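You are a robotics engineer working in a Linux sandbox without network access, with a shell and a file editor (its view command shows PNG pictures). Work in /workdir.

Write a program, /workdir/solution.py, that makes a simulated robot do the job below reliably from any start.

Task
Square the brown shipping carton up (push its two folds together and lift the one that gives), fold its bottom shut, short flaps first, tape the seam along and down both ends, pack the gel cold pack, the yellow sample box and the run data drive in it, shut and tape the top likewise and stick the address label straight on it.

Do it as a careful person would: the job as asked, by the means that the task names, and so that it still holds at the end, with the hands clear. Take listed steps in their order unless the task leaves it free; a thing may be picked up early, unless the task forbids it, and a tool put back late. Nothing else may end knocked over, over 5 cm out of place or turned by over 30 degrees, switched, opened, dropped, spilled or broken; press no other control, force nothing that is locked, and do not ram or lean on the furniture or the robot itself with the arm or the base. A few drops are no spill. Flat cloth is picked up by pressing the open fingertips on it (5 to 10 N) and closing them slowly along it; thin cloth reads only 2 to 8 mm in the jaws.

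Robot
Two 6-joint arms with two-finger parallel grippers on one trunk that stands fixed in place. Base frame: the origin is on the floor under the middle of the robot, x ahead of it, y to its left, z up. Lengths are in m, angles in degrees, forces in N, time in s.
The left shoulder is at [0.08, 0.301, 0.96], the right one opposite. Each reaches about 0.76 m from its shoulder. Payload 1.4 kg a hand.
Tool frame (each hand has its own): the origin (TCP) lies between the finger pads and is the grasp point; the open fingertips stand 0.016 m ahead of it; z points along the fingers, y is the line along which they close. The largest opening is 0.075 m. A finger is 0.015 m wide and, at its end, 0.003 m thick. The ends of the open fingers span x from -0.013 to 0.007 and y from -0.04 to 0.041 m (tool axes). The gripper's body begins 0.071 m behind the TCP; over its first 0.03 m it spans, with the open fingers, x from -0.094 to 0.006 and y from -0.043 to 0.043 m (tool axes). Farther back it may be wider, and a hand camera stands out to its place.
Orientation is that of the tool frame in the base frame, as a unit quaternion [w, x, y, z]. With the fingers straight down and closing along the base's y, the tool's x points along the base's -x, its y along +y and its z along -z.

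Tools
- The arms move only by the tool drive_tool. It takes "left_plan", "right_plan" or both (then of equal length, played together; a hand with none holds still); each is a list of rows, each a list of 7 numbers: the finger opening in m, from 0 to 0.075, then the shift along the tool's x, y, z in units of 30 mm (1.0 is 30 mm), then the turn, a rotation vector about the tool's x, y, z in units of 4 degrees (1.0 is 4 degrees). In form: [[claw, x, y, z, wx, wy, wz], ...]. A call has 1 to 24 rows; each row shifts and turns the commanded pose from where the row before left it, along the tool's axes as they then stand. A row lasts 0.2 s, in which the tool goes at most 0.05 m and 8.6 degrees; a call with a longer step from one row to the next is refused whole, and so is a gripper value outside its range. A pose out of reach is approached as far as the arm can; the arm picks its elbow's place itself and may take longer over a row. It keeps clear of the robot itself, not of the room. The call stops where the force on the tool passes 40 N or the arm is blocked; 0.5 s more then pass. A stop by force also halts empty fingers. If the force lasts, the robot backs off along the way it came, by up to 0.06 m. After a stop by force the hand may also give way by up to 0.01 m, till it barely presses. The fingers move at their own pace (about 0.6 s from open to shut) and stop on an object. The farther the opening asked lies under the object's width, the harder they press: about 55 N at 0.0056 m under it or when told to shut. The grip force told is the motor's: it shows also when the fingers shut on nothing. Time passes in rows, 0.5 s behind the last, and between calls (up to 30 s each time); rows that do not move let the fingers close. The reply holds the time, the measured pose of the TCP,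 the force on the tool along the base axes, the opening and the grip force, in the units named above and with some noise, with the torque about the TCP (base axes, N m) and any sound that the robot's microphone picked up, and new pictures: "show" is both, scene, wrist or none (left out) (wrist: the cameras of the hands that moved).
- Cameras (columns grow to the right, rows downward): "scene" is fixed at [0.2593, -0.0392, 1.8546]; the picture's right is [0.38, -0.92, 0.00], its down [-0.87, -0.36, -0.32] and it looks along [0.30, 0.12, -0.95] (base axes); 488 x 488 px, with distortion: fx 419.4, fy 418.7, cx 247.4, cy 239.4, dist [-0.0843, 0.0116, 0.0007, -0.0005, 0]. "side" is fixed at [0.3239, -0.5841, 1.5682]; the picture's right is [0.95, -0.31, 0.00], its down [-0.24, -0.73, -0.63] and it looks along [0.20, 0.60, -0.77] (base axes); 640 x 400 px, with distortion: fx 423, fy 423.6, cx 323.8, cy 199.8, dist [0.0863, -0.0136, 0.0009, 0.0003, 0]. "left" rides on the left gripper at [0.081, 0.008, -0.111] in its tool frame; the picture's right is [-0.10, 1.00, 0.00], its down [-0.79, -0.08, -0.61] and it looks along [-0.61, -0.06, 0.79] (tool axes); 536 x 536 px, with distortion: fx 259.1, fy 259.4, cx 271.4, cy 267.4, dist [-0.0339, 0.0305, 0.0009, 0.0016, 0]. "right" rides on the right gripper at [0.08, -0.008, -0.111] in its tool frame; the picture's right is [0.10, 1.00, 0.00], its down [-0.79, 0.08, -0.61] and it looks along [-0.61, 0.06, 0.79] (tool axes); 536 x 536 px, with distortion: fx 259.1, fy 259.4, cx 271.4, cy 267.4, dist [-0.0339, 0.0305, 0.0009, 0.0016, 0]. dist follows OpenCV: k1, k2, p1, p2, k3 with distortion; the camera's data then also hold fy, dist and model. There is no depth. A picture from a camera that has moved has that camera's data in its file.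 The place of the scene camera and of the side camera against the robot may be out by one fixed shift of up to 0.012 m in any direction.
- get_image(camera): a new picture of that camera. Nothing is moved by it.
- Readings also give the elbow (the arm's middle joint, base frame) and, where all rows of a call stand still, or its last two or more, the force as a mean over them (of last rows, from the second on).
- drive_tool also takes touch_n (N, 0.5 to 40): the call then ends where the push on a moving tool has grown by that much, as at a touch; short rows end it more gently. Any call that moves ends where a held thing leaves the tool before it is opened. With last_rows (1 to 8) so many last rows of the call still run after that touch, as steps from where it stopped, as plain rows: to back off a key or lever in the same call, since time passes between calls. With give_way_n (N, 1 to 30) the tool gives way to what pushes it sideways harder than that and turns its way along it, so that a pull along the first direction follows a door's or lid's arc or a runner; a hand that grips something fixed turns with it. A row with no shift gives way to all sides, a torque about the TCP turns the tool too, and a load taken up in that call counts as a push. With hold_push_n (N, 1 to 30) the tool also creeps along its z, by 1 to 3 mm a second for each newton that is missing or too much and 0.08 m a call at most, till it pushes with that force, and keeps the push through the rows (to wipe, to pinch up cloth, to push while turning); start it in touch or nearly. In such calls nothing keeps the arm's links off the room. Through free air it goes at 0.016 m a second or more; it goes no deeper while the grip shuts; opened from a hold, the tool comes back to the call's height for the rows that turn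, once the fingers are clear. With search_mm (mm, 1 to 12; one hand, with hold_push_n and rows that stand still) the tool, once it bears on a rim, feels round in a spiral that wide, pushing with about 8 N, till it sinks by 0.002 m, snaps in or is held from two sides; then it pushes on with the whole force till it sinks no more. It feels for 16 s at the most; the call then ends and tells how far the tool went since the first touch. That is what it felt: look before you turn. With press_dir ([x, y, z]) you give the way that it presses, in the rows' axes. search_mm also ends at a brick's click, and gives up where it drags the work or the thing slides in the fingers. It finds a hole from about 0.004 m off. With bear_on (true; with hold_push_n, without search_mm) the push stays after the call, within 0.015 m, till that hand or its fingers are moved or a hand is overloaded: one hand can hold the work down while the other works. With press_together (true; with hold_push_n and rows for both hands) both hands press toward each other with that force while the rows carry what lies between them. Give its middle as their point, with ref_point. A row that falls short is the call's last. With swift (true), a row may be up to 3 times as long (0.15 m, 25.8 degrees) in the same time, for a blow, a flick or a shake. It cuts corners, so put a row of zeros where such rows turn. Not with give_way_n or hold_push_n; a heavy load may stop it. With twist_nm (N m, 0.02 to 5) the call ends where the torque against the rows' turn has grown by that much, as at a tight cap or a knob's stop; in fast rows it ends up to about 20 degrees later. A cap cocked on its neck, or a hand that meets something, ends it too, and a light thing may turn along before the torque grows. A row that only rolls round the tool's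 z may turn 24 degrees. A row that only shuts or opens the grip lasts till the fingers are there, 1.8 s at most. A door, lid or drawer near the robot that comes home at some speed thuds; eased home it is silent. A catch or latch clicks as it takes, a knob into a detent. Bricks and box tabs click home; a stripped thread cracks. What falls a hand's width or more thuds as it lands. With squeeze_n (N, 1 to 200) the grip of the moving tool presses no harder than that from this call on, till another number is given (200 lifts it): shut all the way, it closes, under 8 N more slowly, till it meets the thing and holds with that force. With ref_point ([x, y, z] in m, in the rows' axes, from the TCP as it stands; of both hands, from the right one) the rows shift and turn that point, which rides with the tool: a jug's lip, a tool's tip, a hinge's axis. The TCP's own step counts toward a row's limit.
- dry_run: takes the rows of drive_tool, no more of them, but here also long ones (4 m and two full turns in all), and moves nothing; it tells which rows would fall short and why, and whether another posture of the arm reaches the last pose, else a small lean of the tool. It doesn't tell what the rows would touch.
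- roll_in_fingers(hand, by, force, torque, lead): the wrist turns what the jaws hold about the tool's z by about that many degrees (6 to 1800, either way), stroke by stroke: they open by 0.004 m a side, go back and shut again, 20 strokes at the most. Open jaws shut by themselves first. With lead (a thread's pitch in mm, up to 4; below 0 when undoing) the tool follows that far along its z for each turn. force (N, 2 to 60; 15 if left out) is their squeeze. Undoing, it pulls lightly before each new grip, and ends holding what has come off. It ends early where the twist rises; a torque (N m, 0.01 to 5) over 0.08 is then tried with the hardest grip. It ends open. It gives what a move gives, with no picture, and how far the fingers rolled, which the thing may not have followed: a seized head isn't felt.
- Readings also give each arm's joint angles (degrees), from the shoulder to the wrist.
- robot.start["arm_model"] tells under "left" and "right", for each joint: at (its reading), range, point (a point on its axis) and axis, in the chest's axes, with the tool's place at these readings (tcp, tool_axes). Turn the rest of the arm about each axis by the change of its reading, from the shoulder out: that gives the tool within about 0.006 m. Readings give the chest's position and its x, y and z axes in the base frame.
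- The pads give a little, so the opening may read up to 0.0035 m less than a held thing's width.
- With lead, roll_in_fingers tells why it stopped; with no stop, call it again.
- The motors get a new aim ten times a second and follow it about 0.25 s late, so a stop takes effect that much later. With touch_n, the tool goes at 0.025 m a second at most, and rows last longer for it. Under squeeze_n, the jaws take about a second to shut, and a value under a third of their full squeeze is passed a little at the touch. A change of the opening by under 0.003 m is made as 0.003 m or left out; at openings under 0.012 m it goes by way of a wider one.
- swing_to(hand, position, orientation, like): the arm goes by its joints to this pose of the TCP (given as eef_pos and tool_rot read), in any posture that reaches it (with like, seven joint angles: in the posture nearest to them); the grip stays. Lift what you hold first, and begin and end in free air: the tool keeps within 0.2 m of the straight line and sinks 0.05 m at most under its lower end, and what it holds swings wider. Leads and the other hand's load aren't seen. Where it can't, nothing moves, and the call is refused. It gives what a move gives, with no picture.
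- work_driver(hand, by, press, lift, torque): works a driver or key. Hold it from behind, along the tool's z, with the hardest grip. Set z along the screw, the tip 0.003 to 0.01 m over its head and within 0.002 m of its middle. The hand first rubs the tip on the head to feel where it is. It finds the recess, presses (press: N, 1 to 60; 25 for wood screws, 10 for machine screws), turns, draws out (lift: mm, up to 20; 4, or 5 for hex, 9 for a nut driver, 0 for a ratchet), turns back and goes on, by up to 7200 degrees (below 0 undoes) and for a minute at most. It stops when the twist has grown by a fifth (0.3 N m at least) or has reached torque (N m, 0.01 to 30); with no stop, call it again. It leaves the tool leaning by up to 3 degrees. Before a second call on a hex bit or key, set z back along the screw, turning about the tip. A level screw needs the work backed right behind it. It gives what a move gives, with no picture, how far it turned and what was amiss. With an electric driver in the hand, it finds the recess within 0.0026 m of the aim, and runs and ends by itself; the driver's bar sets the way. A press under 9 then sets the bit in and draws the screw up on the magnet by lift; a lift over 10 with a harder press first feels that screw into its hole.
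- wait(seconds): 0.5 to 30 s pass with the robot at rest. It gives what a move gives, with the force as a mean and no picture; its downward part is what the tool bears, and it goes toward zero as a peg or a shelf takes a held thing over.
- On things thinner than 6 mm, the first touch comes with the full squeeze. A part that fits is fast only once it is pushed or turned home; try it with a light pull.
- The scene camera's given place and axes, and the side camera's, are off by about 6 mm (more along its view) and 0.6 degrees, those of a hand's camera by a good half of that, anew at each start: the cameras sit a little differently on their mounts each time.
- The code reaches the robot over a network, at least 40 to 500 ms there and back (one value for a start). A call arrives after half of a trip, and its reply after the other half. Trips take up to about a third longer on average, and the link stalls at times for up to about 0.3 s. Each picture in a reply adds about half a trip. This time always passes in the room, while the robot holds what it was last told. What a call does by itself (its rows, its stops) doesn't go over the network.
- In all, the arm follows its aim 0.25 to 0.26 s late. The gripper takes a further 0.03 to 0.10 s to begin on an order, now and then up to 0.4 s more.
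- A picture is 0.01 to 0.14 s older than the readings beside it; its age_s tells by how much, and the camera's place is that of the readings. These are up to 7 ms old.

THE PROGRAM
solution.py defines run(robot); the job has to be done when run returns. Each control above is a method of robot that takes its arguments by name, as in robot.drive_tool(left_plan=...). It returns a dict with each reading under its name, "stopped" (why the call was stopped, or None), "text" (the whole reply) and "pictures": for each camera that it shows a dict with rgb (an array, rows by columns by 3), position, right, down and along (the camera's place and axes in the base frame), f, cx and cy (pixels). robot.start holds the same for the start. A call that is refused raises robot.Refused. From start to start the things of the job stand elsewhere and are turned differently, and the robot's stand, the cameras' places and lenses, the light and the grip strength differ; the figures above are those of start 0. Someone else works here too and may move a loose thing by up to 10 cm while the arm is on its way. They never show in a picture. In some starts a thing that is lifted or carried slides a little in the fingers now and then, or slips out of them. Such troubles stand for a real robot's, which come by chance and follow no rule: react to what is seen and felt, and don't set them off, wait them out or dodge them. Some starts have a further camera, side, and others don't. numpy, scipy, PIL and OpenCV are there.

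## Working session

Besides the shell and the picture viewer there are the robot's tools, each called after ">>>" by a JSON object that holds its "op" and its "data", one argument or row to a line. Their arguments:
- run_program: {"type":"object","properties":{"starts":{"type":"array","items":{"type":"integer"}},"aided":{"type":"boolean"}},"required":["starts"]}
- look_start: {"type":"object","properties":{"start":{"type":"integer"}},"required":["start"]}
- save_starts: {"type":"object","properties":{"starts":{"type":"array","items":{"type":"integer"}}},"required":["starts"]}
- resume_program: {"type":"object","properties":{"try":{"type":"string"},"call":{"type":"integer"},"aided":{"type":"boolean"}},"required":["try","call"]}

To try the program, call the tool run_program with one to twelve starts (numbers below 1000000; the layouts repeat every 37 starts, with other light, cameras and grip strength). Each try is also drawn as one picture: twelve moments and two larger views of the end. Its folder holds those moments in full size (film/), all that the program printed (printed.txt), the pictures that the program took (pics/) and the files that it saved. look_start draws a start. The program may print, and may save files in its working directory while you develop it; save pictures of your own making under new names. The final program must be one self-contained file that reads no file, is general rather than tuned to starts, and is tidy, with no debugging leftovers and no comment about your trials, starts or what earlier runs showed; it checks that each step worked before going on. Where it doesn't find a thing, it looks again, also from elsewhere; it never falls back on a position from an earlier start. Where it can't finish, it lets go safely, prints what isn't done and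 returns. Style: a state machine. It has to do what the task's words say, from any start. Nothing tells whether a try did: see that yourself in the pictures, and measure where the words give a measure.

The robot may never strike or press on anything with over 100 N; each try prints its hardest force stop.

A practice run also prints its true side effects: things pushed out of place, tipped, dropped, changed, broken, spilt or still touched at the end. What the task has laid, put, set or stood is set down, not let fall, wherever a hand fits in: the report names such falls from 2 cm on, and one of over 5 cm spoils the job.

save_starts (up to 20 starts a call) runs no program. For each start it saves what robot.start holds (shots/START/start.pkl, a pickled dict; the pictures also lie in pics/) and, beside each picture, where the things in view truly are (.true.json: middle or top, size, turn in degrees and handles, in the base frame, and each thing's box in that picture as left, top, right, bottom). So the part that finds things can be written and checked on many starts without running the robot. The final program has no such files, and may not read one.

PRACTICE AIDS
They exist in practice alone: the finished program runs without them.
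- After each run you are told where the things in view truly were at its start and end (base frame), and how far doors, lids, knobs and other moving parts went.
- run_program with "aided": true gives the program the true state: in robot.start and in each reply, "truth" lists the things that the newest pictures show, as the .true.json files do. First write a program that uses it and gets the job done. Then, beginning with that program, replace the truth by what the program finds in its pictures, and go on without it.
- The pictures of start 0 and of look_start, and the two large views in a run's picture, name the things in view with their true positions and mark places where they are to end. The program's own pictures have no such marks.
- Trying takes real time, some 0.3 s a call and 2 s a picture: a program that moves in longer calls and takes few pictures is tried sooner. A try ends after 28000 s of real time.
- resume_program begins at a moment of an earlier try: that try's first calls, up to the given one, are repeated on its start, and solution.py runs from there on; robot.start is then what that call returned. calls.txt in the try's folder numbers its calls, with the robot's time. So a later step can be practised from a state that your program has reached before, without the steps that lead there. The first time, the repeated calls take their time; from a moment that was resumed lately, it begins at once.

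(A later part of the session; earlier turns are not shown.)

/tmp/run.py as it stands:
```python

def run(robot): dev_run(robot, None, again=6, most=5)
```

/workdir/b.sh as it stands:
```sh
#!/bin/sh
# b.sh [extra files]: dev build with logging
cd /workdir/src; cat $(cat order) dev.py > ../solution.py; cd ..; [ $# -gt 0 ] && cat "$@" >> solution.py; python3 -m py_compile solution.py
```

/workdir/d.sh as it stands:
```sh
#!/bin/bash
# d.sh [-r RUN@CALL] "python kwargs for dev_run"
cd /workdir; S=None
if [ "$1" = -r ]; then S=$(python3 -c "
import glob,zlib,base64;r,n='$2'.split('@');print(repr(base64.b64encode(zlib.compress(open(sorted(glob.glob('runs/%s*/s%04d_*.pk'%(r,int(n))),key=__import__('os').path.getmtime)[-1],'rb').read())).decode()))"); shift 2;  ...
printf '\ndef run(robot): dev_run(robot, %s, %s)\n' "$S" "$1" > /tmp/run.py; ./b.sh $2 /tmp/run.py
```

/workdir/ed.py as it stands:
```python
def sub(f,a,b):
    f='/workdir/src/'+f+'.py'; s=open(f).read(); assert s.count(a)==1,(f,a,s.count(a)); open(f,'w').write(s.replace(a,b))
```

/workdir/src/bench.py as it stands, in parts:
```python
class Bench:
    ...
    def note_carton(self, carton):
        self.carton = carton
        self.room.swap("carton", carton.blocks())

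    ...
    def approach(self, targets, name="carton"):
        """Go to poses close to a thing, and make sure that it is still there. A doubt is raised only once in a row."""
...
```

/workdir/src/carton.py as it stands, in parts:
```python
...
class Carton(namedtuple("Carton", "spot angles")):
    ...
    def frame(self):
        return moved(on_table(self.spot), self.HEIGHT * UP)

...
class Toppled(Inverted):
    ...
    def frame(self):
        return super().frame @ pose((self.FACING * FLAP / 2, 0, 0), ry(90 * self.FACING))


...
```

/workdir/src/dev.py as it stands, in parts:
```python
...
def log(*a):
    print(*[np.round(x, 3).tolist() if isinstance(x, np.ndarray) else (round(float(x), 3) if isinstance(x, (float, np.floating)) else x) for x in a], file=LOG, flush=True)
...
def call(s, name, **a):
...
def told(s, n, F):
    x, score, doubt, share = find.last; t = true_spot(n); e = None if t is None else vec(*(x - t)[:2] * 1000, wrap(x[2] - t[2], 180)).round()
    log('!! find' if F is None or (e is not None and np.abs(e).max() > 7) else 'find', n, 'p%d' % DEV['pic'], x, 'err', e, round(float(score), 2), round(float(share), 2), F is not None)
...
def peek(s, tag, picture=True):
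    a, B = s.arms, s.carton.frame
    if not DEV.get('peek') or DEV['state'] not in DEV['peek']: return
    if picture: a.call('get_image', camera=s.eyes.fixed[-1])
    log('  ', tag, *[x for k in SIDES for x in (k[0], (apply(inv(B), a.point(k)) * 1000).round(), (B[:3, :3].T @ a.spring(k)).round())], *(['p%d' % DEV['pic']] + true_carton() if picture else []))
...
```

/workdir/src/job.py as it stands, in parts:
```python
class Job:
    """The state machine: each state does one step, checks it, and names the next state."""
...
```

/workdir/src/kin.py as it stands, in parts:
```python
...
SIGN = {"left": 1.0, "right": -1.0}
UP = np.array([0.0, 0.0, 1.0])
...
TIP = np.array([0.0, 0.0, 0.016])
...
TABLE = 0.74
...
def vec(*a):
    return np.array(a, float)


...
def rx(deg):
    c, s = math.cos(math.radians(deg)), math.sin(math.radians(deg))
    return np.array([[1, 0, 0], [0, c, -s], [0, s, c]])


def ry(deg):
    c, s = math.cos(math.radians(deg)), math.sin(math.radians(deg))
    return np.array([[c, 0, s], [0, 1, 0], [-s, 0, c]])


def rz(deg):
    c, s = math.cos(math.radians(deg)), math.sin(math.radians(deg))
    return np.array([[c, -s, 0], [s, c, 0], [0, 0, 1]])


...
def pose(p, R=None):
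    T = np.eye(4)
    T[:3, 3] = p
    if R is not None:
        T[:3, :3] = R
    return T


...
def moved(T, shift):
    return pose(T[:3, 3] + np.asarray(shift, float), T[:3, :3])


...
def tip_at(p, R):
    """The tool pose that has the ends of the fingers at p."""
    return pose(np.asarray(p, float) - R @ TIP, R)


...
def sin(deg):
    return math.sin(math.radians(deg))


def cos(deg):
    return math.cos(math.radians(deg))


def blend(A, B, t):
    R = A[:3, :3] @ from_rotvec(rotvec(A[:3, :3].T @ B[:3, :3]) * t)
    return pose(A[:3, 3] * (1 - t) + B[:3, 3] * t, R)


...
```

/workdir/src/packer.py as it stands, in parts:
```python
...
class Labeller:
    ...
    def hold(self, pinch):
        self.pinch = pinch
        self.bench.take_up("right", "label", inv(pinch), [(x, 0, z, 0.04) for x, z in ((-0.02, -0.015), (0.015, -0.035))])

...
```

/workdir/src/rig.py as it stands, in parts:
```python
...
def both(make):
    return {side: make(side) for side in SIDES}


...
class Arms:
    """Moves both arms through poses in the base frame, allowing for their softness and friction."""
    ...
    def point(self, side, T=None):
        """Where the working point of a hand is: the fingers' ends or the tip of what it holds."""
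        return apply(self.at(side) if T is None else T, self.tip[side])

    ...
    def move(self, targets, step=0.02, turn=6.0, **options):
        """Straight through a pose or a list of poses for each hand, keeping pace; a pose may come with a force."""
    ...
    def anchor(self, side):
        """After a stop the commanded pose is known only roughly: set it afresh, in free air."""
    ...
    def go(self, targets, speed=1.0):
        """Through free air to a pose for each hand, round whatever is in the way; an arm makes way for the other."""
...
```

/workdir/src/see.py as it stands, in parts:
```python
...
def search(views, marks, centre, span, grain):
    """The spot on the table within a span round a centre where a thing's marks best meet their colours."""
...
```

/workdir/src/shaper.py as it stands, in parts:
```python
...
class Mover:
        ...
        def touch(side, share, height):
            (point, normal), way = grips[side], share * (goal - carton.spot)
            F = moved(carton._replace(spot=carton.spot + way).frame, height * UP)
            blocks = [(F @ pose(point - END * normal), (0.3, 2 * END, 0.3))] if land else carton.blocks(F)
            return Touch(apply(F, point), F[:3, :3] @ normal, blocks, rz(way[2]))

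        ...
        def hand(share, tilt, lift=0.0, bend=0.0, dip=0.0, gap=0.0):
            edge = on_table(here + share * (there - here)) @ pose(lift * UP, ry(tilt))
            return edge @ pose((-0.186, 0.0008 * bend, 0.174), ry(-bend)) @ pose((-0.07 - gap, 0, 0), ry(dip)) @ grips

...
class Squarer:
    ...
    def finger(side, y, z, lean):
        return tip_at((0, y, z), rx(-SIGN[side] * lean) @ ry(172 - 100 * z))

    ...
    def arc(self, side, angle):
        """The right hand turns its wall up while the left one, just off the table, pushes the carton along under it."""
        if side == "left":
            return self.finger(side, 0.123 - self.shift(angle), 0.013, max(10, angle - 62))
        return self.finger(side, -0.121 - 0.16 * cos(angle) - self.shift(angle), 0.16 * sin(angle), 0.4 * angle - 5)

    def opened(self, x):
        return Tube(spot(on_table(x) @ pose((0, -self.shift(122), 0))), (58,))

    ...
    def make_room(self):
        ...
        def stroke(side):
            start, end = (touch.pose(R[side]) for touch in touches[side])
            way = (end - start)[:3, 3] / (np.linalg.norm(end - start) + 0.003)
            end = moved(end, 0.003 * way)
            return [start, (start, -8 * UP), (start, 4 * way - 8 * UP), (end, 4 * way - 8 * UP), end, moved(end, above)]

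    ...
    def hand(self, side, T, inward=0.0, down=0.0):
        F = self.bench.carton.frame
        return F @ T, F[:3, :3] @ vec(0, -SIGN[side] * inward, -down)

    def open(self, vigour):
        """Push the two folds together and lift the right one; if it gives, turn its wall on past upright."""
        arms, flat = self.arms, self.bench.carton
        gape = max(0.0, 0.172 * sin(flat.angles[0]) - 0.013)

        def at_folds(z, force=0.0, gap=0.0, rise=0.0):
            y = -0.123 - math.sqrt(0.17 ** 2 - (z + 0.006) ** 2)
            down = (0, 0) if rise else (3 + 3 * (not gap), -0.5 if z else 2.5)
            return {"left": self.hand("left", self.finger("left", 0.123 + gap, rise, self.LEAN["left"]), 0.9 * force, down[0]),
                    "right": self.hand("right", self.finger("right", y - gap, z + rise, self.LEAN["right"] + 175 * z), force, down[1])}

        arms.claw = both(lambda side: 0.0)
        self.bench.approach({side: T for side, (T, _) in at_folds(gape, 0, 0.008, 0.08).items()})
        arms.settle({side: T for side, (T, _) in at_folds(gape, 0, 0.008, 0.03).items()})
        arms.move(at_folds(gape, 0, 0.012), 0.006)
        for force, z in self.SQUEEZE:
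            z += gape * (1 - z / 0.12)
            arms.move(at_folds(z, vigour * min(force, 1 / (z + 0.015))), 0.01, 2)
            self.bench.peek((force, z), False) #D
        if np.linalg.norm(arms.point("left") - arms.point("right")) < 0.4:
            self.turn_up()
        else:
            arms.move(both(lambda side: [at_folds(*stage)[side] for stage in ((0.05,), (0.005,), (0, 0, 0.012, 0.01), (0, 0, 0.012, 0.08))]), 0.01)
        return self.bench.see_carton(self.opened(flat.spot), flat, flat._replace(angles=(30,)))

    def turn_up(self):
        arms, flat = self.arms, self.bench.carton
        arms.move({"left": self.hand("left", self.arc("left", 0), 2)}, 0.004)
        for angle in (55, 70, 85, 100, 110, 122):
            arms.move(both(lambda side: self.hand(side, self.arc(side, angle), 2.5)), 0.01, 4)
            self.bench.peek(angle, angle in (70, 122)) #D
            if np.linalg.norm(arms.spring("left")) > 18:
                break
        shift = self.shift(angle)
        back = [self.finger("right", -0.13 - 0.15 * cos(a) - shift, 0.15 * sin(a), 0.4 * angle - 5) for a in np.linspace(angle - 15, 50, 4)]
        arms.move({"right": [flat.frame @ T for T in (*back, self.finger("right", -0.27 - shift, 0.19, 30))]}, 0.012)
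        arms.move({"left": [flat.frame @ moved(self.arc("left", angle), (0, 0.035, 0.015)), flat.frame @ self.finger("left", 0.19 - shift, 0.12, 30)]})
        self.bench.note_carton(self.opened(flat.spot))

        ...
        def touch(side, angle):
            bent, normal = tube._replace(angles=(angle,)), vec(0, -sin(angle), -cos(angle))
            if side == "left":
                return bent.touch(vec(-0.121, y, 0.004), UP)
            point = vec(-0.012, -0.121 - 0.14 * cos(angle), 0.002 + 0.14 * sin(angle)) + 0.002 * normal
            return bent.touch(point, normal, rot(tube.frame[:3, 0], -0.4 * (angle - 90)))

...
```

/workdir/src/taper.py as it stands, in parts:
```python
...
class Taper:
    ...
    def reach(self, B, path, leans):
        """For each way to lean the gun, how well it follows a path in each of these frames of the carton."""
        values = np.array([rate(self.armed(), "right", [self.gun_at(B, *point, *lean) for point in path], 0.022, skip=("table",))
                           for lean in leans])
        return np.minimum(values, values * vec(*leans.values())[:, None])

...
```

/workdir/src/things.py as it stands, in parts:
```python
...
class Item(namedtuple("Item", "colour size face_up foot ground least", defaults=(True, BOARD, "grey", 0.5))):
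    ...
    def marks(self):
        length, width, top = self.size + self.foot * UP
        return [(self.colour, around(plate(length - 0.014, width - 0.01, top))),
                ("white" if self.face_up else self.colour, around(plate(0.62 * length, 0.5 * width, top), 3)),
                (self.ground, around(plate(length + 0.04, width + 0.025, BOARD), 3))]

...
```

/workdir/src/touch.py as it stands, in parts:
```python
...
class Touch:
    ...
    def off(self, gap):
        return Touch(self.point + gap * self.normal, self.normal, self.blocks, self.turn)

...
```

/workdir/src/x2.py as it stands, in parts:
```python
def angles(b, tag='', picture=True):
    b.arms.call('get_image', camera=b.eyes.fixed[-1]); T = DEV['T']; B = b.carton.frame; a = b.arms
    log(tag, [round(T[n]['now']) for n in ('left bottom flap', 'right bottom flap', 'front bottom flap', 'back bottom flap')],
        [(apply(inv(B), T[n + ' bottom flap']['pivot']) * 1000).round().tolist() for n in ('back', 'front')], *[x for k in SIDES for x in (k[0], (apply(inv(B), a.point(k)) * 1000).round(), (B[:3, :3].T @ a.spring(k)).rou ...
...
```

```bash
cd /workdir && sed -i 's/self.bench.peek(angle, angle in (70, 122)) #D/self.bench.peek(angle) #D/; s/self.bench.peek((force, z), False) #D/self.bench.peek((force, z), force in (22, 5)) #D/' src/shaper.py && ./d.sh -r 118_start281@44 "stop=('recover','stand_up'), peek=('square',), again=1, most=-2"
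```

```text
(no output)
```

>>> {"op": "resume_program", "data": {
  "try": "118_start281",
  "call": 44,
  "aided": true
}}

```text
start 281: the program ran to its end; ended at 200 s after 56 calls; force stops 0; side effects: none; picture: runs/119_start281/film.png
truly, at the start (base frame, m): brown shipping carton middle [0.367, 0.218, 0.742], turned -91.0 degrees; gel cold pack middle [0.412, 0.656, 0.757], turned 142.0 degrees; brown shipping carton inside top [0.323, 0.219, 0.828], turned -91.0 degrees; yellow sample box middle [0.348, 0.59, 0.765], turned 139.0 degrees; run data drive middle [0.284, 0.524, 0.754], turned 135.0 degrees; address label middle [0.4, -0.3, 0.821], turned -85.0 degrees; brown shipping carton back bottom flap middle [0.272, 0.049, 0.752], turned to 0.0 degrees (shut 90.0, open 0.0); brown shipping carton back wall middle [0.366, 0.048, 0.752], turned to 178.0 degrees (shut 90.0, open 0.0); brown shipping carton left bottom flap middle [0.278, 0.254, 0.749], turned to 0.0 degrees (shut 90.0, open 0.0); brown shipping carton left wall middle [0.368, 0.253, 0.749], turned to 2.0 degrees (shut 90.0, open 0.0); brown shipping carton back top flap middle [0.459, 0.047, 0.752], turned to 0.0 degrees (shut 90.0, open 0.0); outgoing goods board middle [0.348, 0.59, 0.742], turned 136.0 degrees; brown shipping carton front bottom flap middle [0.273, 0.219, 0.742], turned to 0.0 degrees (shut 90.0, open 0.0); brown shipping carton left top flap middle [0.458, 0.253, 0.749], turned to 0.0 degrees (shut 90.0, open 0.0); blue tape gun middle [0.43, -0.142, 0.774], turned 15.0 degrees; brown shipping carton front top flap middle [0.461, 0.217, 0.742], turned to 0.0 degrees (shut 90.0, open 0.0)
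truly, at the end (base frame, m): brown shipping carton middle [0.388, 0.096, 0.742], turned -76.0 degrees; gel cold pack middle [0.412, 0.656, 0.757], turned 142.0 degrees; yellow sample box middle [0.348, 0.59, 0.765], turned 139.0 degrees; run data drive middle [0.284, 0.524, 0.754], turned 135.0 degrees; address label middle [0.4, -0.3, 0.821], turned -85.0 degrees; brown shipping carton back bottom flap middle [0.32, -0.016, 0.889], turned to 0.0 degrees (shut 90.0, open 0.0); brown shipping carton left bottom flap middle [0.282, 0.147, 0.816], turned to 0.0 degrees (shut 90.0, open 0.0); brown shipping carton right bottom flap middle [0.342, -0.088, 0.814], turned to -0.0 degrees (shut 90.0, open 0.0); brown shipping carton back wall middle [0.411, 0.008, 0.889], turned to 122.8 degrees (shut 90.0, open 0.0); brown shipping carton left wall middle [0.369, 0.17, 0.816], turned to 57.2 degrees (shut 90.0, open 0.0); brown shipping carton right wall middle [0.429, -0.066, 0.814], turned to 57.2 degrees (shut 90.0, open 0.0); brown shipping carton left top flap middle [0.456, 0.192, 0.816], turned to 0.0 degrees (shut 90.0, open 0.0); brown shipping carton back top flap middle [0.501, 0.031, 0.889], turned to 0.0 degrees (shut 90.0, open 0.0); brown shipping carton front bottom flap middle [0.297, 0.073, 0.742], turned to 0.0 degrees (shut 90.0, open 0.0); blue tape gun middle [0.43, -0.142, 0.774], turned 15.0 degrees; label feeder middle [0.426, -0.297, 0.782], turned -85.0 degrees
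truly, parts that move: brown shipping carton back bottom flap turns from 90 (shut) to 0 (open) degrees: 0 at the start, 0 to 0 on the way, 0 at the end; brown shipping carton back wall turns from 90 (shut) to 0 (open) degrees: 178 at the start, 55.9 to 178 on the way, 122.8 at the end; brown shipping carton left bottom flap turns from 90 (shut) to 0 (open) degrees: 0 at the start, 0 to 0 on the way, 0 at the end; brown shipping carton left wall turns from 90 (shut) to 0 (open) degrees: 2 at the start, 2 to 124.1 on the way, 57.2 at the end; brown shipping carton back top flap turns from 90 (shut) to 0 (open) degrees: 0 at the start, 0 to 0 on the way, 0 at the end; brown shipping carton front bottom flap turns from 90 (shut) to 0 (open) degrees: 0 at the start, 0 to 0 on the way, 0 at the end; brown shipping carton left top flap turns from 90 (shut) to 0 (open) degrees: 0 at the start, 0 to 0 on the way, 0 at the end; brown shipping carton front top flap turns from 90 (shut) to 0 (open) degrees: 0 at the start, 0 to 0.5 on the way, 0.5 at the end
```

```bash
cd /workdir && cut -c1-230 runs/119_start281/log.txt
```

```text
STATE square #44 sim 103 real 0 cpu 1
flat to [0.365, 0.221, -0.423] [0.35, 0.25, 16.0] 0.313
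rating move the flat carton 1.0
glance carton p26 0.875 0.873
SEE p30 Tube [0.343, 0.245, 14.936] [4.0] 0.87 sk 0 | front [0.346, 0.243, 15.0] wall 2
glance carton p34 0.867 0.864
   (9, 0.0) l [-5.0, 123.0, -0.0] [0.0, -9.0, -9.0] r [-7.0, -288.0, 1.0] [1.0, 8.0, -4.0]
   (15, 0.003) l [-7.0, 122.0, -0.0] [1.0, -14.0, -8.0] r [-6.0, -286.0, 2.0] [1.0, 14.0, -1.0]
  >>#69 ["left hand out of reach, approached as far as the arm can: row 4 (row 4: the arm would meet the robot's body; short by 0.004 m and 1.0 degrees)"]
   (21, 0.013) l [-8.0, 121.0, -0.0] [1.0, -18.0, -8.0] r [-6.0, -283.0, 7.0] [1.0, 18.0, 1.0]
  >>#70 ["left hand out of reach, approached as far as the arm can: row 1 (row 1: the arm would meet the robot's body; short by 0.004 m and 1.0 degrees)"]
   (22, 0.018) l [-8.0, 121.0, -0.0] [1.0, -19.0, -8.0] r [-5.0, -282.0, 14.0] [0.0, 20.0, 1.0] p35 front [0.345, 0.248, 15.0] wall 6
   (20, 0.027) l [-7.0, 121.0, -0.0] [1.0, -18.0, -9.0] r [-4.0, -280.0, 31.0] [1.0, 19.0, -1.0]
   (17, 0.04) l [-6.0, 122.0, -0.0] [1.0, -16.0, -8.0] r [-1.0, -278.0, 43.0] [0.0, 16.0, 1.0]
   (13, 0.06) l [-4.0, 123.0, -0.0] [0.0, -12.0, -8.0] r [-2.0, -273.0, 63.0] [0.0, 13.0, 1.0]
   (9, 0.09) l [-4.0, 125.0, -0.0] [0.0, -9.0, -9.0] r [5.0, -256.0, 96.0] [0.0, 8.0, -1.0]
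   (5, 0.12) l [-3.0, 125.0, -0.0] [0.0, -5.0, -9.0] r [5.0, -235.0, 123.0] [-0.0, 5.0, 1.0] p36 front [0.348, 0.247, 16.0] wall 48
   55 l [3.0, 117.0, 9.0] [-1.0, -5.0, 5.0] r [-1.0, -236.0, 130.0] [1.0, 4.0, -1.0] p37 front [0.352, 0.239, 15.0] wall 53
   70 l [1.0, 77.0, 8.0] [-1.0, -4.0, 5.0] r [-1.0, -230.0, 149.0] [-0.0, 2.0, 1.0] p38 front [0.362, 0.201, 15.0] wall 71
   85 l [-1.0, 36.0, 6.0] [-1.0, -3.0, 4.0] r [-2.0, -228.0, 157.0] [0.0, 2.0, 0.0] p39 front [0.369, 0.16, 14.0] wall 80
   100 l [-1.0, -2.0, 3.0] [-0.0, -4.0, 3.0] r [-1.0, -227.0, 158.0] [1.0, 3.0, -0.0] p40 front [0.379, 0.125, 15.0] wall 96
   110 l [-1.0, -29.0, 2.0] [0.0, -5.0, 1.0] r [-2.0, -222.0, 152.0] [0.0, 2.0, -0.0] p41 front [0.387, 0.1, 15.0] wall 112
   122 l [1.0, -30.0, 3.0] [2.0, -7.0, 1.0] r [-1.0, -194.0, 138.0] [0.0, 2.0, -0.0] p42 front [0.389, 0.099, 15.0] wall 124
SEE p46 Tube [0.387, 0.095, 15.47] [58.0] 0.89 sk 0 | front [0.388, 0.096, 14.0] wall 57
STATE square #100 sim 198 real 250 cpu 5
END square #100 real 250
```

```bash
cd /workdir && grep -E "^   (55|70|85|100|110|122) l" runs/*/log.txt | awk '{print $1,$2,$4,$5,$6,$7,$8,$9}' | sed 's/runs.//; s/.log.txt://' | tail -72 | paste - - - - - - | sed 's/\t[0-9]*_start[0-9]*/ |/g; s/\.0//g'; cat src/kin.py | grep -n "STIFFNESS\|STICTION"; for f in runs/*/log.txt; do awk -v f=$f '/^STATE/{s=$2} /passed its limit/{ if (s=="square") print f, substr($0,1,110)}' $f; done | tail
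```

```text
057_start3 100 [-3, 61, 40] [0, 1, 1] | 55 [-0, 109, 6] [-0, -3, -0] | 70 [-1, 71, 5] [-0, -3, 1] | 85 [0, 30, 5] [-0, -3, 1] | 100 [-1, -8, 4] [-0, -2, 1] | 110 [0, -35, 5] [-0, -2, 2]
060_start1 122 [-3, -37, 4] [0, -1, 2] | 55 [-2, 112, 6] [-0, -4, 1] | 70 [-5, 70, 3] [-0, -3, 3] | 85 [-5, 30, 4] [0, -2, 2] | 100 [-2, -8, 4] [-0, -2, 2] | 110 [-3, -36, 4] [-0, -2, 2]
060_start2 122 [-5, -37, 3] [-0, -1, 1] | 55 [-4, 113, 3] [-0, -3, 1] | 70 [-3, 72, 3] [-0, -2, 3] | 85 [-2, 34, 3] [-0, -3, 2] | 100 [0, -4, 2] [-0, -4, -1] | 55 [-5, 113, 3] [-0, -3, 2]
060_start9 70 [-5, 70, 3] [0, -3, 2] | 85 [-3, 29, 3] [-0, -2, 3] | 100 [-4, -7, 2] [-0, -2, 2] | 110 [-2, -33, 3] [-0, -2, 2] | 122 [-4, -36, 3] [-0, -1, 1] | 55 [3, 117, 9] [-1, -5, 5]
119_start281 70 [1, 77, 8] [-1, -4, 5] | 85 [-1, 36, 6] [-1, -3, 4] | 100 [-1, -2, 3] [-0, -4, 3] | 110 [-1, -29, 2] [0, -5, 1] | 122 [1, -30, 3] [2, -7, 1]	
14:STIFFNESS = np.array([80.0, 80.0, 80.0, 10.0, 10.0, 10.0])
15:STICTION = np.array([0.22, 0.6, 0.5, 0.55, 0.3, 0.3])
runs/058_start4/log.txt   >>#76 ['stopped in row 8 (left hand): the force on the tool passed its limit at 49 N (the readings are from 
runs/058_start4/log.txt   >>#116 ['stopped in row 14 (left hand): the force on the tool passed its limit at 48 N (the readings are fro
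runs/058_start4/log.txt   >>#117 ['stopped in row 9 (left hand): the force on the tool passed its limit at 50 N (the readings are from
runs/058_start9/log.txt   >>#75 ['stopped in row 15 (left hand): the force on the tool passed its limit at 40 N (the readings are from
runs/058_start9/log.txt   >>#76 ['stopped in row 8 (left hand): the force on the tool passed its limit at 42 N (the readings are from 
runs/060_start4/log.txt   >>#103 ['stopped in row 3 (left hand): the force on the tool passed its limit at 40 N (the readings are from
runs/118_start281/log.txt   >>#81 ['stopped in row 3 (left hand): the force on the tool passed its limit at 40 N (the readings are from 
runs/118_start281/log.txt   >>#140 ['stopped in row 5 (right hand): the force on the tool passed its limit at 92 N (the readings are fro
runs/118_start281/log.txt   >>#183 ['stopped in row 4 (left hand): the force on the tool passed its limit at 40 N (the readings are from
runs/118_start281/log.txt   >>#224 ['stopped in row 4 (left hand): the force on the tool passed its limit at 42 N (the readings are from
```

```bash
cd /workdir && grep -h "out of reach" runs/0[89]*/log.txt runs/1*/log.txt | sed 's/^ *>>#[0-9]* //; s/[0-9][0-9.]*/N/g' | sort | uniq -c | sort -rn | cut -c1-260; for f in runs/09[5-9]*/log.txt runs/1*/log.txt; do awk -v f=$f '/^STATE/{s=$2} /out of reach/{ if (s!="square") {sub(/hand out of reach, approached as far as the arm can/,""); print f, s, substr($0,1,170)}}' $f; done | sed 's/runs.//; s/.log.txt//' | tail -30; sed -n 103,127p runs/118_start281/calls.txt | tr '\n' ';'
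```

```text
     44 ["left hand out of reach, approached as far as the arm can: row N (row N: the arm would meet the robot's body; short by N m and N degrees)"]
     42 ["right hand out of reach, approached as far as the arm can: row N (row N: the arm would meet the robot's body; short by N m and N degrees)"]
      4 ['left hand out of reach, approached as far as the arm can: row N (row N: the arm would meet the other arm; short by N m and N degrees)']
      3 ["right hand out of reach, approached as far as the arm can: row N (row N: the arm would meet the robot's body; short by N m and N degrees)", 'the right forearm leant on something, up to N N']
      2 ['right hand out of reach, approached as far as the arm can: row N (row N: the arm would meet the other arm; short by N m and N degrees)']
      2 ['left hand out of reach, approached as far as the arm can: row N (row N: joint N at its end (N is at the shoulder); short by N m and N degrees)']
      2 ["left hand out of reach, approached as far as the arm can: row N (row N: the arm can't take that pose from this posture; short by N m and N degrees)"]
      1 ["right hand out of reach, approached as far as the arm can: row N (row N: the arm can't take that pose from this posture; short by N m and N degrees)"]
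095_start207 long_flaps   >>#581 ["right : row 13 (row 13: the arm can't take that pose from this posture; short by 0.011 m and 1.0 degrees)"]
095_start212 survey   >>#29 ["right : row 6 (row 6: the arm would meet the robot's body; short by 0.005 m and 0.0 degrees)"]
095_start212 short_flaps   >>#612 ['right : row 2 (row 2: the arm would meet the other arm; short by 0.01 m and 1.0 degrees)']
095_start214 stand_up   >>#198 ["left : row 1 (row 1: the arm can't take that pose from this posture; short by 0.0 m and 4.0 degrees)"]
095_start218 short_flaps   >>#163 ['left : row 3 (row 3: the arm would meet the other arm; short by 0.003 m and 0.0 degrees)']
095_start218 short_flaps   >>#513 ['left : row 3 (row 3: the arm would meet the other arm; short by 0.009 m and 2.0 degrees)']
101_start254 short_flaps   >>#557 ['left : row 3 (row 3: the arm would meet the other arm; short by 0.007 m and 2.0 degrees)']
113_start276 survey   >>#29 ["right : row 3 (row 3: the arm would meet the robot's body; short by 0.005 m and 0.0 degrees)"]
```

```bash
cd /workdir && cat > src/x1.py <<'EOF'
def probe(job):
    a = job.arms; a.claw['left'] = 0.0
    for T, way, nm in ((tip_at((0.335, 0.41, 0.765), rz(15) @ rx(-18) @ ry(172)), vec(-1, 0, 0), 'body'), (tip_at((0.32, 0.41, 0.765), rz(15) @ rx(-18) @ ry(172)), vec(-0.3, -0.95, 0), 'graze'), (tip_at((0.56, 0.45, 0.86), ry(180)), vec(1, 0, 0), 'reach')):
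        a.go({'left': T}); a.anchor('left'); a.hold(0.5)
        P = lambda: np.array(a.reply['left_eef_pos']) * 1000
        d = a.sent['left'][:3, :3].T @ way * 0.2; row = [0.0, *map(float, d), 0.0, 0.0, 0.0]; back = [0.0, *map(float, -d), 0.0, 0.0, 0.0]
        a.call('drive_tool', left_plan=[back] * 3); p0 = P(); n = 0
        for k in range(4):
            r = a.call('drive_tool', left_plan=[row] * 20); m = re.search(r"\(row (\d+):", r['text']); n += int(m[1]) if m else 20
            log(nm, n, 6 * n * way, (P() - p0).round(1))
            if not m: break
        for k in range(0, n, 24): a.call('drive_tool', left_plan=[back] * min(24, n - k))
        log(nm, 'back', (P() - p0).round(1)); a.anchor('left')
    return 'done'
Job.probe = probe
EOF
./d.sh -r 118_start281@44 "first='probe'" src/x1.py
```

```text
(no output)
```

>>> {"op": "resume_program", "data": {
  "try": "118_start281",
  "call": 44,
  "aided": true
}}

```text
start 281: the program ran to its end; ended at 155 s after 27 calls; force stops 0; side effects: none; picture: runs/120_start281/film.png
truly, at the start (base frame, m): brown shipping carton middle [0.367, 0.218, 0.742], turned -91.0 degrees; gel cold pack middle [0.412, 0.656, 0.757], turned 142.0 degrees; brown shipping carton inside top [0.323, 0.219, 0.828], turned -91.0 degrees; yellow sample box middle [0.348, 0.59, 0.765], turned 139.0 degrees; run data drive middle [0.284, 0.524, 0.754], turned 135.0 degrees; address label middle [0.4, -0.3, 0.821], turned -85.0 degrees; brown shipping carton back bottom flap middle [0.272, 0.049, 0.752], turned to 0.0 degrees (shut 90.0, open 0.0); brown shipping carton back wall middle [0.366, 0.048, 0.752], turned to 178.0 degrees (shut 90.0, open 0.0); brown shipping carton left bottom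 flap middle [0.278, 0.254, 0.749], turned to 0.0 degrees (shut 90.0, open 0.0); brown shipping carton left wall middle [0.368, 0.253, 0.749], turned to 2.0 degrees (shut 90.0, open 0.0); brown shipping carton back top flap middle [0.459, 0.047, 0.752], turned to 0.0 degrees (shut 90.0, open 0.0); outgoing goods board middle [0.348, 0.59, 0.742], turned 136.0 degrees; brown shipping carton front bottom flap middle [0.273, 0.219, 0.742], turned to 0.0 degrees (shut 90.0, open 0.0); brown shipping carton left top flap middle [0.458, 0.253, 0.749], turned to 0.0 degrees (shut 90.0, open 0.0); blue tape gun middle [0.43, -0.142, 0.774], turned 15.0 degrees; brown shipping carton front top flap middle [0.461, 0.217, 0.742], turned to 0.0 degrees (shut 90.0, open 0.0)
truly, at the end (base frame, m): brown shipping carton middle [0.367, 0.218, 0.742], turned -91.0 degrees; gel cold pack middle [0.412, 0.656, 0.757], turned 142.0 degrees; brown shipping carton inside top [0.323, 0.219, 0.828], turned -91.0 degrees; yellow sample box middle [0.348, 0.59, 0.765], turned 139.0 degrees; run data drive middle [0.284, 0.524, 0.754], turned 135.0 degrees; address label middle [0.4, -0.3, 0.821], turned -85.0 degrees; brown shipping carton left top flap middle [0.458, 0.253, 0.749], turned to 0.0 degrees (shut 90.0, open 0.0); brown shipping carton front top flap middle [0.461, 0.217, 0.742], turned to 0.0 degrees (shut 90.0, open 0.0); brown shipping carton left wall middle [0.368, 0.253, 0.749], turned to 2.0 degrees (shut 90.0, open 0.0); outgoing goods board middle [0.348, 0.59, 0.742], turned 136.0 degrees; carton leaflet middle [0.644, 0.195, 0.873], turned -85.0 degrees; brown shipping carton left bottom flap middle [0.278, 0.254, 0.749], turned to 0.0 degrees (shut 90.0, open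 0.0); teal lab t-shirt middle [0.622, 0.692, 0.784], its own corners (two of the hem, then the upper outer ends) [[0.641, 0.6, 0.743], [0.602, 0.7, 0.742], [0.76, 0.627, 0.752], [0.571, 0.617, 0.741]], the middle of its top edge [0.641, 0.805, 0.744], 12% lying open; brown shipping carton front bottom flap middle [0.273, 0.219, 0.742], turned to 0.0 degrees (shut 90.0, open 0.0); label feeder middle [0.426, -0.297, 0.782], turned -85.0 degrees; packing tool board middle [0.448, -0.22, 0.742], turned -85.0 degrees
truly, parts that move: brown shipping carton back bottom flap turns from 90 (shut) to 0 (open) degrees: 0 at the start, 0 to 0 on the way, 0 at the end; brown shipping carton back wall turns from 90 (shut) to 0 (open) degrees: 178 at the start, 178 to 178 on the way, 178 at the end; brown shipping carton left bottom flap turns from 90 (shut) to 0 (open) degrees: 0 at the start, 0 to 0 on the way, 0 at the end; brown shipping carton left wall turns from 90 (shut) to 0 (open) degrees: 2 at the start, 2 to 2 on the way, 2 at the end; brown shipping carton back top flap turns from 90 (shut) to 0 (open) degrees: 0 at the start, 0 to 0 on the way, 0 at the end; brown shipping carton front bottom flap turns from 90 (shut) to 0 (open) degrees: 0 at the start, 0 to 0 on the way, 0 at the end; brown shipping carton left top flap turns from 90 (shut) to 0 (open) degrees: 0 at the start, 0 to 0 on the way, 0 at the end; brown shipping carton front top flap turns from 90 (shut) to 0 (open) degrees: 0 at the start, 0 to 0 on the way, 0 at the end
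```

```bash
cd /workdir && sed 's/hand out of reach, approached as far as the arm can//' runs/120_start281/log.txt | cut -c1-250
```

```text
STATE probe #44 sim 103 real 0 cpu 0
  >>#49 ["left : row 13 (row 13: the arm would meet the robot's body; short by 0.006 m and 0.0 degrees)"]
body 13 [-78.0, 0.0, 0.0] [-69.2, -1.1, -3.2]
  >>#50 ["left : row 1 (row 1: the arm would meet the robot's body; short by 0.006 m and 0.0 degrees)"]
body 14 [-84.0, 0.0, 0.0] [-69.2, -1.1, -3.2]
  >>#51 ["left : row 1 (row 1: the arm would meet the robot's body; short by 0.006 m and 0.0 degrees)"]
body 15 [-90.0, 0.0, 0.0] [-69.2, -1.1, -3.2]
  >>#52 ["left : row 1 (row 1: the arm would meet the robot's body; short by 0.006 m and 0.0 degrees)"]
body 16 [-96.0, 0.0, 0.0] [-69.2, -1.1, -3.2]
body back [25.3, 0.2, -0.2]
graze 20 [-36.0, -114.0, 0.0] [-33.8, -111.7, -2.2]
graze back [0.6, 0.2, -0.5]
  >>#66 ['left : row 4 (row 4: joint 4 at its end (1 is at the shoulder); short by 0.004 m and 0.0 degrees)']
reach 4 [24.0, 0.0, 0.0] [39.1, 10.7, 3.8]
  >>#67 ['left : row 1 (row 1: joint 4 at its end (1 is at the shoulder); short by 0.005 m and 0.0 degrees)']
reach 5 [30.0, 0.0, 0.0] [40.6, 10.3, 4.4]
  >>#68 ['left : row 1 (row 1: joint 4 at its end (1 is at the shoulder); short by 0.005 m and 0.0 degrees)']
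reach 6 [36.0, 0.0, 0.0] [32.7, 7.1, -3.3]
  >>#69 ['left : row 1 (row 1: joint 4 at its end (1 is at the shoulder); short by 0.005 m and 0.0 degrees)']
reach 7 [42.0, 0.0, 0.0] [38.4, 8.3, 1.1]
reach back [-19.9, -1.7, -3.8]
END done #71 real 90
```

```bash
cd /workdir && cat > /tmp/e.py <<'EOF'
from ed import sub
sub('rig','''        """A row that fell just short stays the command, with its push; otherwise the command is where the hands are."""
        shortfall = re.search(r"\\(row (\\d+):[^)]*?short by ([\\d.]+) m", self.reply["text"])
        if shortfall and float(shortfall[2]) < 0.013 and not self.reply["stopped"]:
            self.told, self.sent = marks[int(shortfall[1]) - 1]
''','''        """After a row that fell short, the command is where that row got to; after a stop, it is where the hands are."""
        shortfalls = re.findall(r"(left|right) hand out of reach.*?\\(row (\\d+):.*?short by ([\\d.]+) m", self.reply["text"])
        if shortfalls and not self.reply["stopped"]:
            row = int(shortfalls[0][1])
            (told, sent), (self.told, self.sent) = marks[row - 1:row + 1]
            for side, _, lack in shortfalls:
                share = min(1, (float(lack) + 0.0005) / (np.linalg.norm((self.sent[side] - sent[side])[:3, 3]) + 1e-9))
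                self.told[side] = self.told[side] + share * (told[side] - self.told[side])
                self.sent[side] = blend(self.sent[side], sent[side], share)
''')
sub('rig','''        rows, marks = {side: [] for side in paths}, []''','''        rows, marks = {side: [] for side in paths}, [(dict(self.told), dict(self.sent))]''')
sub('rig','range(0, len(marks), 24)','range(0, len(marks) - 1, 24)')
sub('shaper','''        F = self.bench.carton.frame
        return F @ T, F[:3, :3] @ vec(0, -SIGN[side] * inward, -down)
''','''        """A pose and a force in the base frame. Near the stand, the hand leans away so that its camera keeps clear of it."""
        F = self.bench.carton.frame
        away = pose(TIP, ry(np.interp((F @ T)[0, 3], (0.3, 0.335), (8, 0)))) @ pose(-TIP)
        return F @ T @ away, F[:3, :3] @ vec(0, -SIGN[side] * inward, -down)
''')
sub('shaper','''    def turn_up(self):
        arms, flat = self.arms, self.bench.carton
''','''    def turn_up(self):
        """The left fingertips are kept off the table, on which they would jam."""
        arms, flat, sag = self.arms, self.bench.carton, both(lambda side: 0.0)
''')
sub('shaper','''            arms.move(both(lambda side: self.hand(side, self.arc(side, angle), 2.5)), 0.01, 4)
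''','''            sag["left"] = np.clip(sag["left"] + TABLE + 0.008 - arms.point("left")[2], 0, 0.012)
            arms.move(both(lambda side: self.hand(side, moved(self.arc(side, angle), sag[side] * UP), 2.5)), 0.01, 4)
''')
sub('shaper','''        """Slide the flat carton under two fingertips."""
        arms, carton = self.arms, self.bench.carton
''','''        """Slide the flat carton under two fingertips. If it gapes, it may rest on something: they feel how far down it goes."""
        arms, carton, rest = self.arms, self.bench.carton, both(lambda side: 0.0)
''')
sub('shaper','''            start, end = (touch.pose(R[side]) for touch in touches[side])
            way = (end''','''            start, end = (touch.off(max(0.0, rest[side])).pose(R[side]) for touch in touches[side])
            way = (end''')
sub('shaper','''        self.bench.approach(both(lambda side: moved(stroke(side)[0], above)))
        arms.move(both(stroke), 0.009)
''','''        starts = both(lambda side: stroke(side)[0])
        self.bench.approach(both(lambda side: moved(starts[side], above)))
        for _ in range(7 if carton.angles[0] > 8 else 0):
            rest.update(arms.push(starts, both(lambda side: -UP), 4, 8, 0.008))
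        arms.move(both(stroke), 0.009)
''')
EOF
PYTHONPATH=. python3 /tmp/e.py; grep -n "^TIP\|def tip_at" -A2 src/kin.py
cat > src/x1.py <<'EOF'
def probe(job):
    """half open the carton over the gun, as after a failed opening"""
    s = job.squarer; s.make_room()
    def turn_up():
        arms, flat = s.arms, s.bench.carton
        arms.move({"left": s.hand("left", s.arc("left", 0), 2)}, 0.004)
        for angle in (55, 70, 88):
            arms.move(both(lambda side: s.hand(side, s.arc(side, angle), 2.5)), 0.01, 4); s.bench.peek(angle)
        shift = s.shift(angle)
        back = [s.finger("right", -0.13 - 0.15 * cos(a) - shift, 0.15 * sin(a), 0.4 * angle - 5) for a in np.linspace(angle - 15, 50, 4)]
        arms.move({"right": [flat.frame @ T for T in (*back, s.finger("right", -0.27 - shift, 0.19, 30))]}, 0.012)
        arms.move({"left": [flat.frame @ moved(s.arc("left", angle), (0, 0.035, 0.015)), flat.frame @ s.finger("left", 0.19 - shift, 0.12, 30)]})
        s.bench.note_carton(s.opened(flat.spot))
    s.turn_up = turn_up; s.open(1.0); del s.turn_up
    _push = job.arms.push
    def push(*a): r = _push(*a); log('push', r); s.bench.peek('', False); return r
    Arms.push = lambda self, *a: push(*a)
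    return 'square'
Job.probe = probe
EOF
./d.sh -r 118_start281@44 "first='probe', stop=('stand_up',), peek=('square','probe'), again=1" src/x1.py
```

```text
16:TIP = np.array([0.0, 0.0, 0.016])
17-WRIST_TO_TCP = np.array([0.044, 0.0, 0.1663])
18-TABLE = 0.74
--
100:def tip_at(p, R):
101-    """The tool pose that has the ends of the fingers at p."""
102-    return pose(np.asarray(p, float) - R @ TIP, R)
```

>>> {"op": "resume_program", "data": {
  "try": "118_start281",
  "call": 44,
  "aided": true
}}

```text
start 281: the program ran to its end; ended at 353 s after 138 calls; force stops 0; side effects: none; picture: runs/121_start281/film.png
truly, at the start (base frame, m): brown shipping carton middle [0.367, 0.218, 0.742], turned -91.0 degrees; gel cold pack middle [0.412, 0.656, 0.757], turned 142.0 degrees; brown shipping carton inside top [0.323, 0.219, 0.828], turned -91.0 degrees; yellow sample box middle [0.348, 0.59, 0.765], turned 139.0 degrees; run data drive middle [0.284, 0.524, 0.754], turned 135.0 degrees; address label middle [0.4, -0.3, 0.821], turned -85.0 degrees; brown shipping carton back bottom flap middle [0.272, 0.049, 0.752], turned to 0.0 degrees (shut 90.0, open 0.0); brown shipping carton back wall middle [0.366, 0.048, 0.752], turned to 178.0 degrees (shut 90.0, open 0.0); brown shipping carton left bottom flap middle [0.278, 0.254, 0.749], turned to 0.0 degrees (shut 90.0, open 0.0); brown shipping carton left wall middle [0.368, 0.253, 0.749], turned to 2.0 degrees (shut 90.0, open 0.0); brown shipping carton back top flap middle [0.459, 0.047, 0.752], turned to 0.0 degrees (shut 90.0, open 0.0); outgoing goods board middle [0.348, 0.59, 0.742], turned 136.0 degrees; brown shipping carton front bottom flap middle [0.273, 0.219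, 0.742], turned to 0.0 degrees (shut 90.0, open 0.0); brown shipping carton left top flap middle [0.458, 0.253, 0.749], turned to 0.0 degrees (shut 90.0, open 0.0); blue tape gun middle [0.43, -0.142, 0.774], turned 15.0 degrees; brown shipping carton front top flap middle [0.461, 0.217, 0.742], turned to 0.0 degrees (shut 90.0, open 0.0)
truly, at the end (base frame, m): brown shipping carton middle [0.414, 0.112, 0.742], turned -83.0 degrees; gel cold pack middle [0.412, 0.656, 0.757], turned 142.0 degrees; yellow sample box middle [0.348, 0.59, 0.765], turned 139.0 degrees; run data drive middle [0.284, 0.524, 0.754], turned 135.0 degrees; address label middle [0.4, -0.3, 0.821], turned -85.0 degrees; brown shipping carton back bottom flap middle [0.321, 0.106, 0.915], turned to 1.2 degrees (shut 90.0, open 0.0); brown shipping carton left bottom flap middle [0.31, 0.226, 0.829], turned to -0.9 degrees (shut 90.0, open 0.0); brown shipping carton back wall middle [0.414, 0.117, 0.915], turned to 88.3 degrees (shut 90.0, open 0.0); brown shipping carton left wall middle [0.4, 0.236, 0.829], turned to 91.7 degrees (shut 90.0, open 0.0); brown shipping carton back top flap middle [0.507, 0.128, 0.916], turned to -0.3 degrees (shut 90.0, open 0.0); brown shipping carton left top flap middle [0.489, 0.246, 0.829], turned to 0.0 degrees (shut 90.0, open 0.0); brown shipping carton right bottom flap middle [0.339, -0.018, 0.829], turned to -1.1 degrees (shut 90.0, open 0.0); brown shipping carton right wall middle [0.429, -0.006, 0.829], turned to 91.7 degrees (shut 90.0, open 0.0); brown shipping carton front bottom flap middle [0.321, 0.101, 0.742], turned to -0.0 degrees (shut 90.0, open 0.0); blue tape gun middle [0.43, -0.144, 0.774], turned 15.0 degrees; label feeder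 middle [0.426, -0.297, 0.782], turned -85.0 degrees
truly, parts that move: brown shipping carton back bottom flap turns from 90 (shut) to 0 (open) degrees: 0 at the start, -0.5 to 3.8 on the way, 1.2 at the end; brown shipping carton back wall turns from 90 (shut) to 0 (open) degrees: 178 at the start, 45 to 178 on the way, 88.3 at the end; brown shipping carton left bottom flap turns from 90 (shut) to 0 (open) degrees: 0 at the start, -1.2 to 0 on the way, -0.9 at the end; brown shipping carton left wall turns from 90 (shut) to 0 (open) degrees: 2 at the start, 2 to 135 on the way, 91.7 at the end; brown shipping carton back top flap turns from 90 (shut) to 0 (open) degrees: 0 at the start, -0.3 to 0 on the way, -0.3 at the end; brown shipping carton front bottom flap turns from 90 (shut) to 0 (open) degrees: 0 at the start, 0 to 1.7 on the way, -0 at the end; brown shipping carton left top flap turns from 90 (shut) to 0 (open) degrees: 0 at the start, 0 to 0.1 on the way, 0 at the end; brown shipping carton front top flap turns from 90 (shut) to 0 (open) degrees: 0 at the start, 0 to 0.5 on the way, 0.2 at the end
```

```bash
cd /workdir && sed 's/\.0\b//g; s/np.float64//g; s/\(0\.[0-9][0-9][0-9]\)[0-9]*/\1/g' runs/121_start281/log.txt | grep -v "^   (\(9\|15\|20\|17\|13\),\|glance" | cut -c1-170
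```

```text
STATE probe #44 sim 103 real 0 cpu 0
flat to [0.365, 0.221, -0.423] [0.35, 0.25, 16] 0.313
rating move the flat carton 1
SEE p30 Tube [0.342, 0.246, 15.203] [4] 0.88 sk 0 | front [0.345, 0.243, 15] wall 2
   (21, 0.013) l [-1, 121, -0] [-0, -19, -7] r [-3, -281, 12] [1, 20, 0]
   (22, 0.018) l [-1, 120, -0] [-0, -19, -7] r [-3, -280, 21] [0, 21, -0] p35 front [0.344, 0.249, 15] wall 8
   (5, 0.12) l [2, 125, -1] [-0, -5, -7] r [5, -232, 126] [-0, 5, 1] p36 front [0.346, 0.248, 16] wall 49
   55 l [1, 111, 10] [-0, -4, 1] r [4, -236, 133] [1, 4, -3] p37 front [0.348, 0.234, 16] wall 56
   70 l [-0, 70, 10] [-0, -3, 3] r [2, -228, 151] [-0, 2, 0] p38 front [0.358, 0.193, 16] wall 75
   88 l [-2, 21, 11] [0, -2, 2] r [1, -227, 160] [0, 2, -0] p39 front [0.371, 0.146, 17] wall 90
SEE p43 Tube [0.365, 0.144, 17.218] [30] 0.79 sk 0 | front [0.367, 0.143, 16] wall 28 b [0, 0, 1, 0]
STATE square #91 sim 188 real 217 cpu 5
flat to [0.365, 0.144, 17.218] [0.35, 0.24, 16] 0.313
rating move the flat carton 1
push {'left': (0.097), 'right': (0.086)}
    l [-34, 53, 109] [-0, 0, 1] r [-38, -173, 100] [-0, 0, 0]
push {'left': (0.082), 'right': (0.064)}
    l [-35, 53, 94] [0, 0, 0] r [-35, -172, 78] [0, 0, -2]
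push {'left': (0.067), 'right': (0.044)}
    l [-35, 53, 79] [0, 0, 0] r [-35, -171, 59] [1, 1, -3]
push {'left': (0.053), 'right': (0.041)}
    l [-35, 53, 65] [0, 0, 0] r [-23, -162, 55] [2, 1, -7]
push {'left': (0.040), 'right': (0.041)}
    l [-34, 53, 52] [0, -0, -0] r [-23, -163, 55] [-0, -1, -7]
push {'left': (0.026), 'right': (0.041)}
    l [-35, 54, 38] [-0, 0, 1] r [-23, -163, 55] [-0, -0, -8]
push {'left': (0.014), 'right': (0.041)}
    l [-35, 53, 25] [-0, 0, 1] r [-23, -163, 56] [-0, -1, -7]
SEE p51 Tube [0.355, 0.214, 16.746] [4] 0.83 sk 0 | front [0.356, 0.212, 16] wall 2 b [-1, 0, 1, 0]
rating move the flat carton 1
SEE p59 Tube [0.347, 0.244, 16.16] [4] 0.89 sk 0 | front [0.349, 0.242, 16] wall 2 b [-1, 0, 1, 0]
   (21, 0.013) l [-3, 119, -0] [-0, -18, -7] r [-0, -283, 20] [1, 20, -2]
   (22, 0.018) l [-3, 119, -0] [-0, -19, -7] r [0, -281, 29] [1, 21, -3] p64 front [0.349, 0.245, 16] wall 11 b [-1, 0, 1, 0]
   (5, 0.12) l [0, 123, -0] [-0, -5, -7] r [8, -225, 133] [-0, 4, -0] p65 front [0.352, 0.244, 17] wall 54 b [-1, 0, 1, 0]
   55 l [1, 105, 12] [-0, -2, 1] r [2, -227, 136] [1, 3, -2] p66 front [0.355, 0.226, 17] wall 62 b [-1, 0, 1, 0]
   70 l [1, 64, 12] [-0, -2, 1] r [0, -227, 152] [0, 2, -1] p67 front [0.365, 0.186, 16] wall 77 b [-1, 0, 1, 0]
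   85 l [-2, 27, 11] [-0, -2, 2] r [2, -227, 161] [-0, 2, 0] p68 front [0.373, 0.149, 16] wall 90 b [-1, 0, 1, 0]
   100 l [-3, -11, 10] [0, -1, 2] r [3, -226, 161] [0, 3, -0] p69 front [0.383, 0.114, 16] wall 104 b [-1, 0, 1, 0]
   110 l [-0, -37, 10] [-0, -1, 2] r [2, -221, 159] [-0, 2, -0] p70 front [0.393, 0.092, 17] wall 115 b [-1, 0, 1, 0]
   122 l [-1, -37, 9] [-1, 0, 2] r [-1, -192, 142] [1, 2, -1] p71 front [0.394, 0.09, 17] wall 128 b [-1, 0, 1, 0]
SEE p75 Tube [0.396, 0.088, 17.006] [62] 0.9 sk 0 | front [0.396, 0.089, 16] wall 61 b [-1, 0, 1, 0]
STATE square #161 sim 301 real 538 cpu 9
rating square the carton 0.197
   pinned l [-121, -30, 0] [0, -2, -16] r [-9, -215, 110] [1, -0, -0] p80 front [0.414, 0.112, 7] wall 45 b [-1, -1, 0, 1]
[-2.4, 6.3, 13.7]
   bent l [-121, -30, 0] [0, -2, -15] r [-8, -10, 94] [1, 4, -5] p81 front [0.414, 0.112, 7] wall 135 b [-1, -1, 0, 1]
SEE p85 Tube [0.413, 0.113, 7.372] [91] 0.89 sk 0 | front [0.414, 0.112, 7] wall 92 b [-1, -1, 0, 1]
STATE square #182 sim 350 real 669 cpu 11
STATE stand_up #182 sim 350 real 669 cpu 11
END stand_up #182 real 669
```

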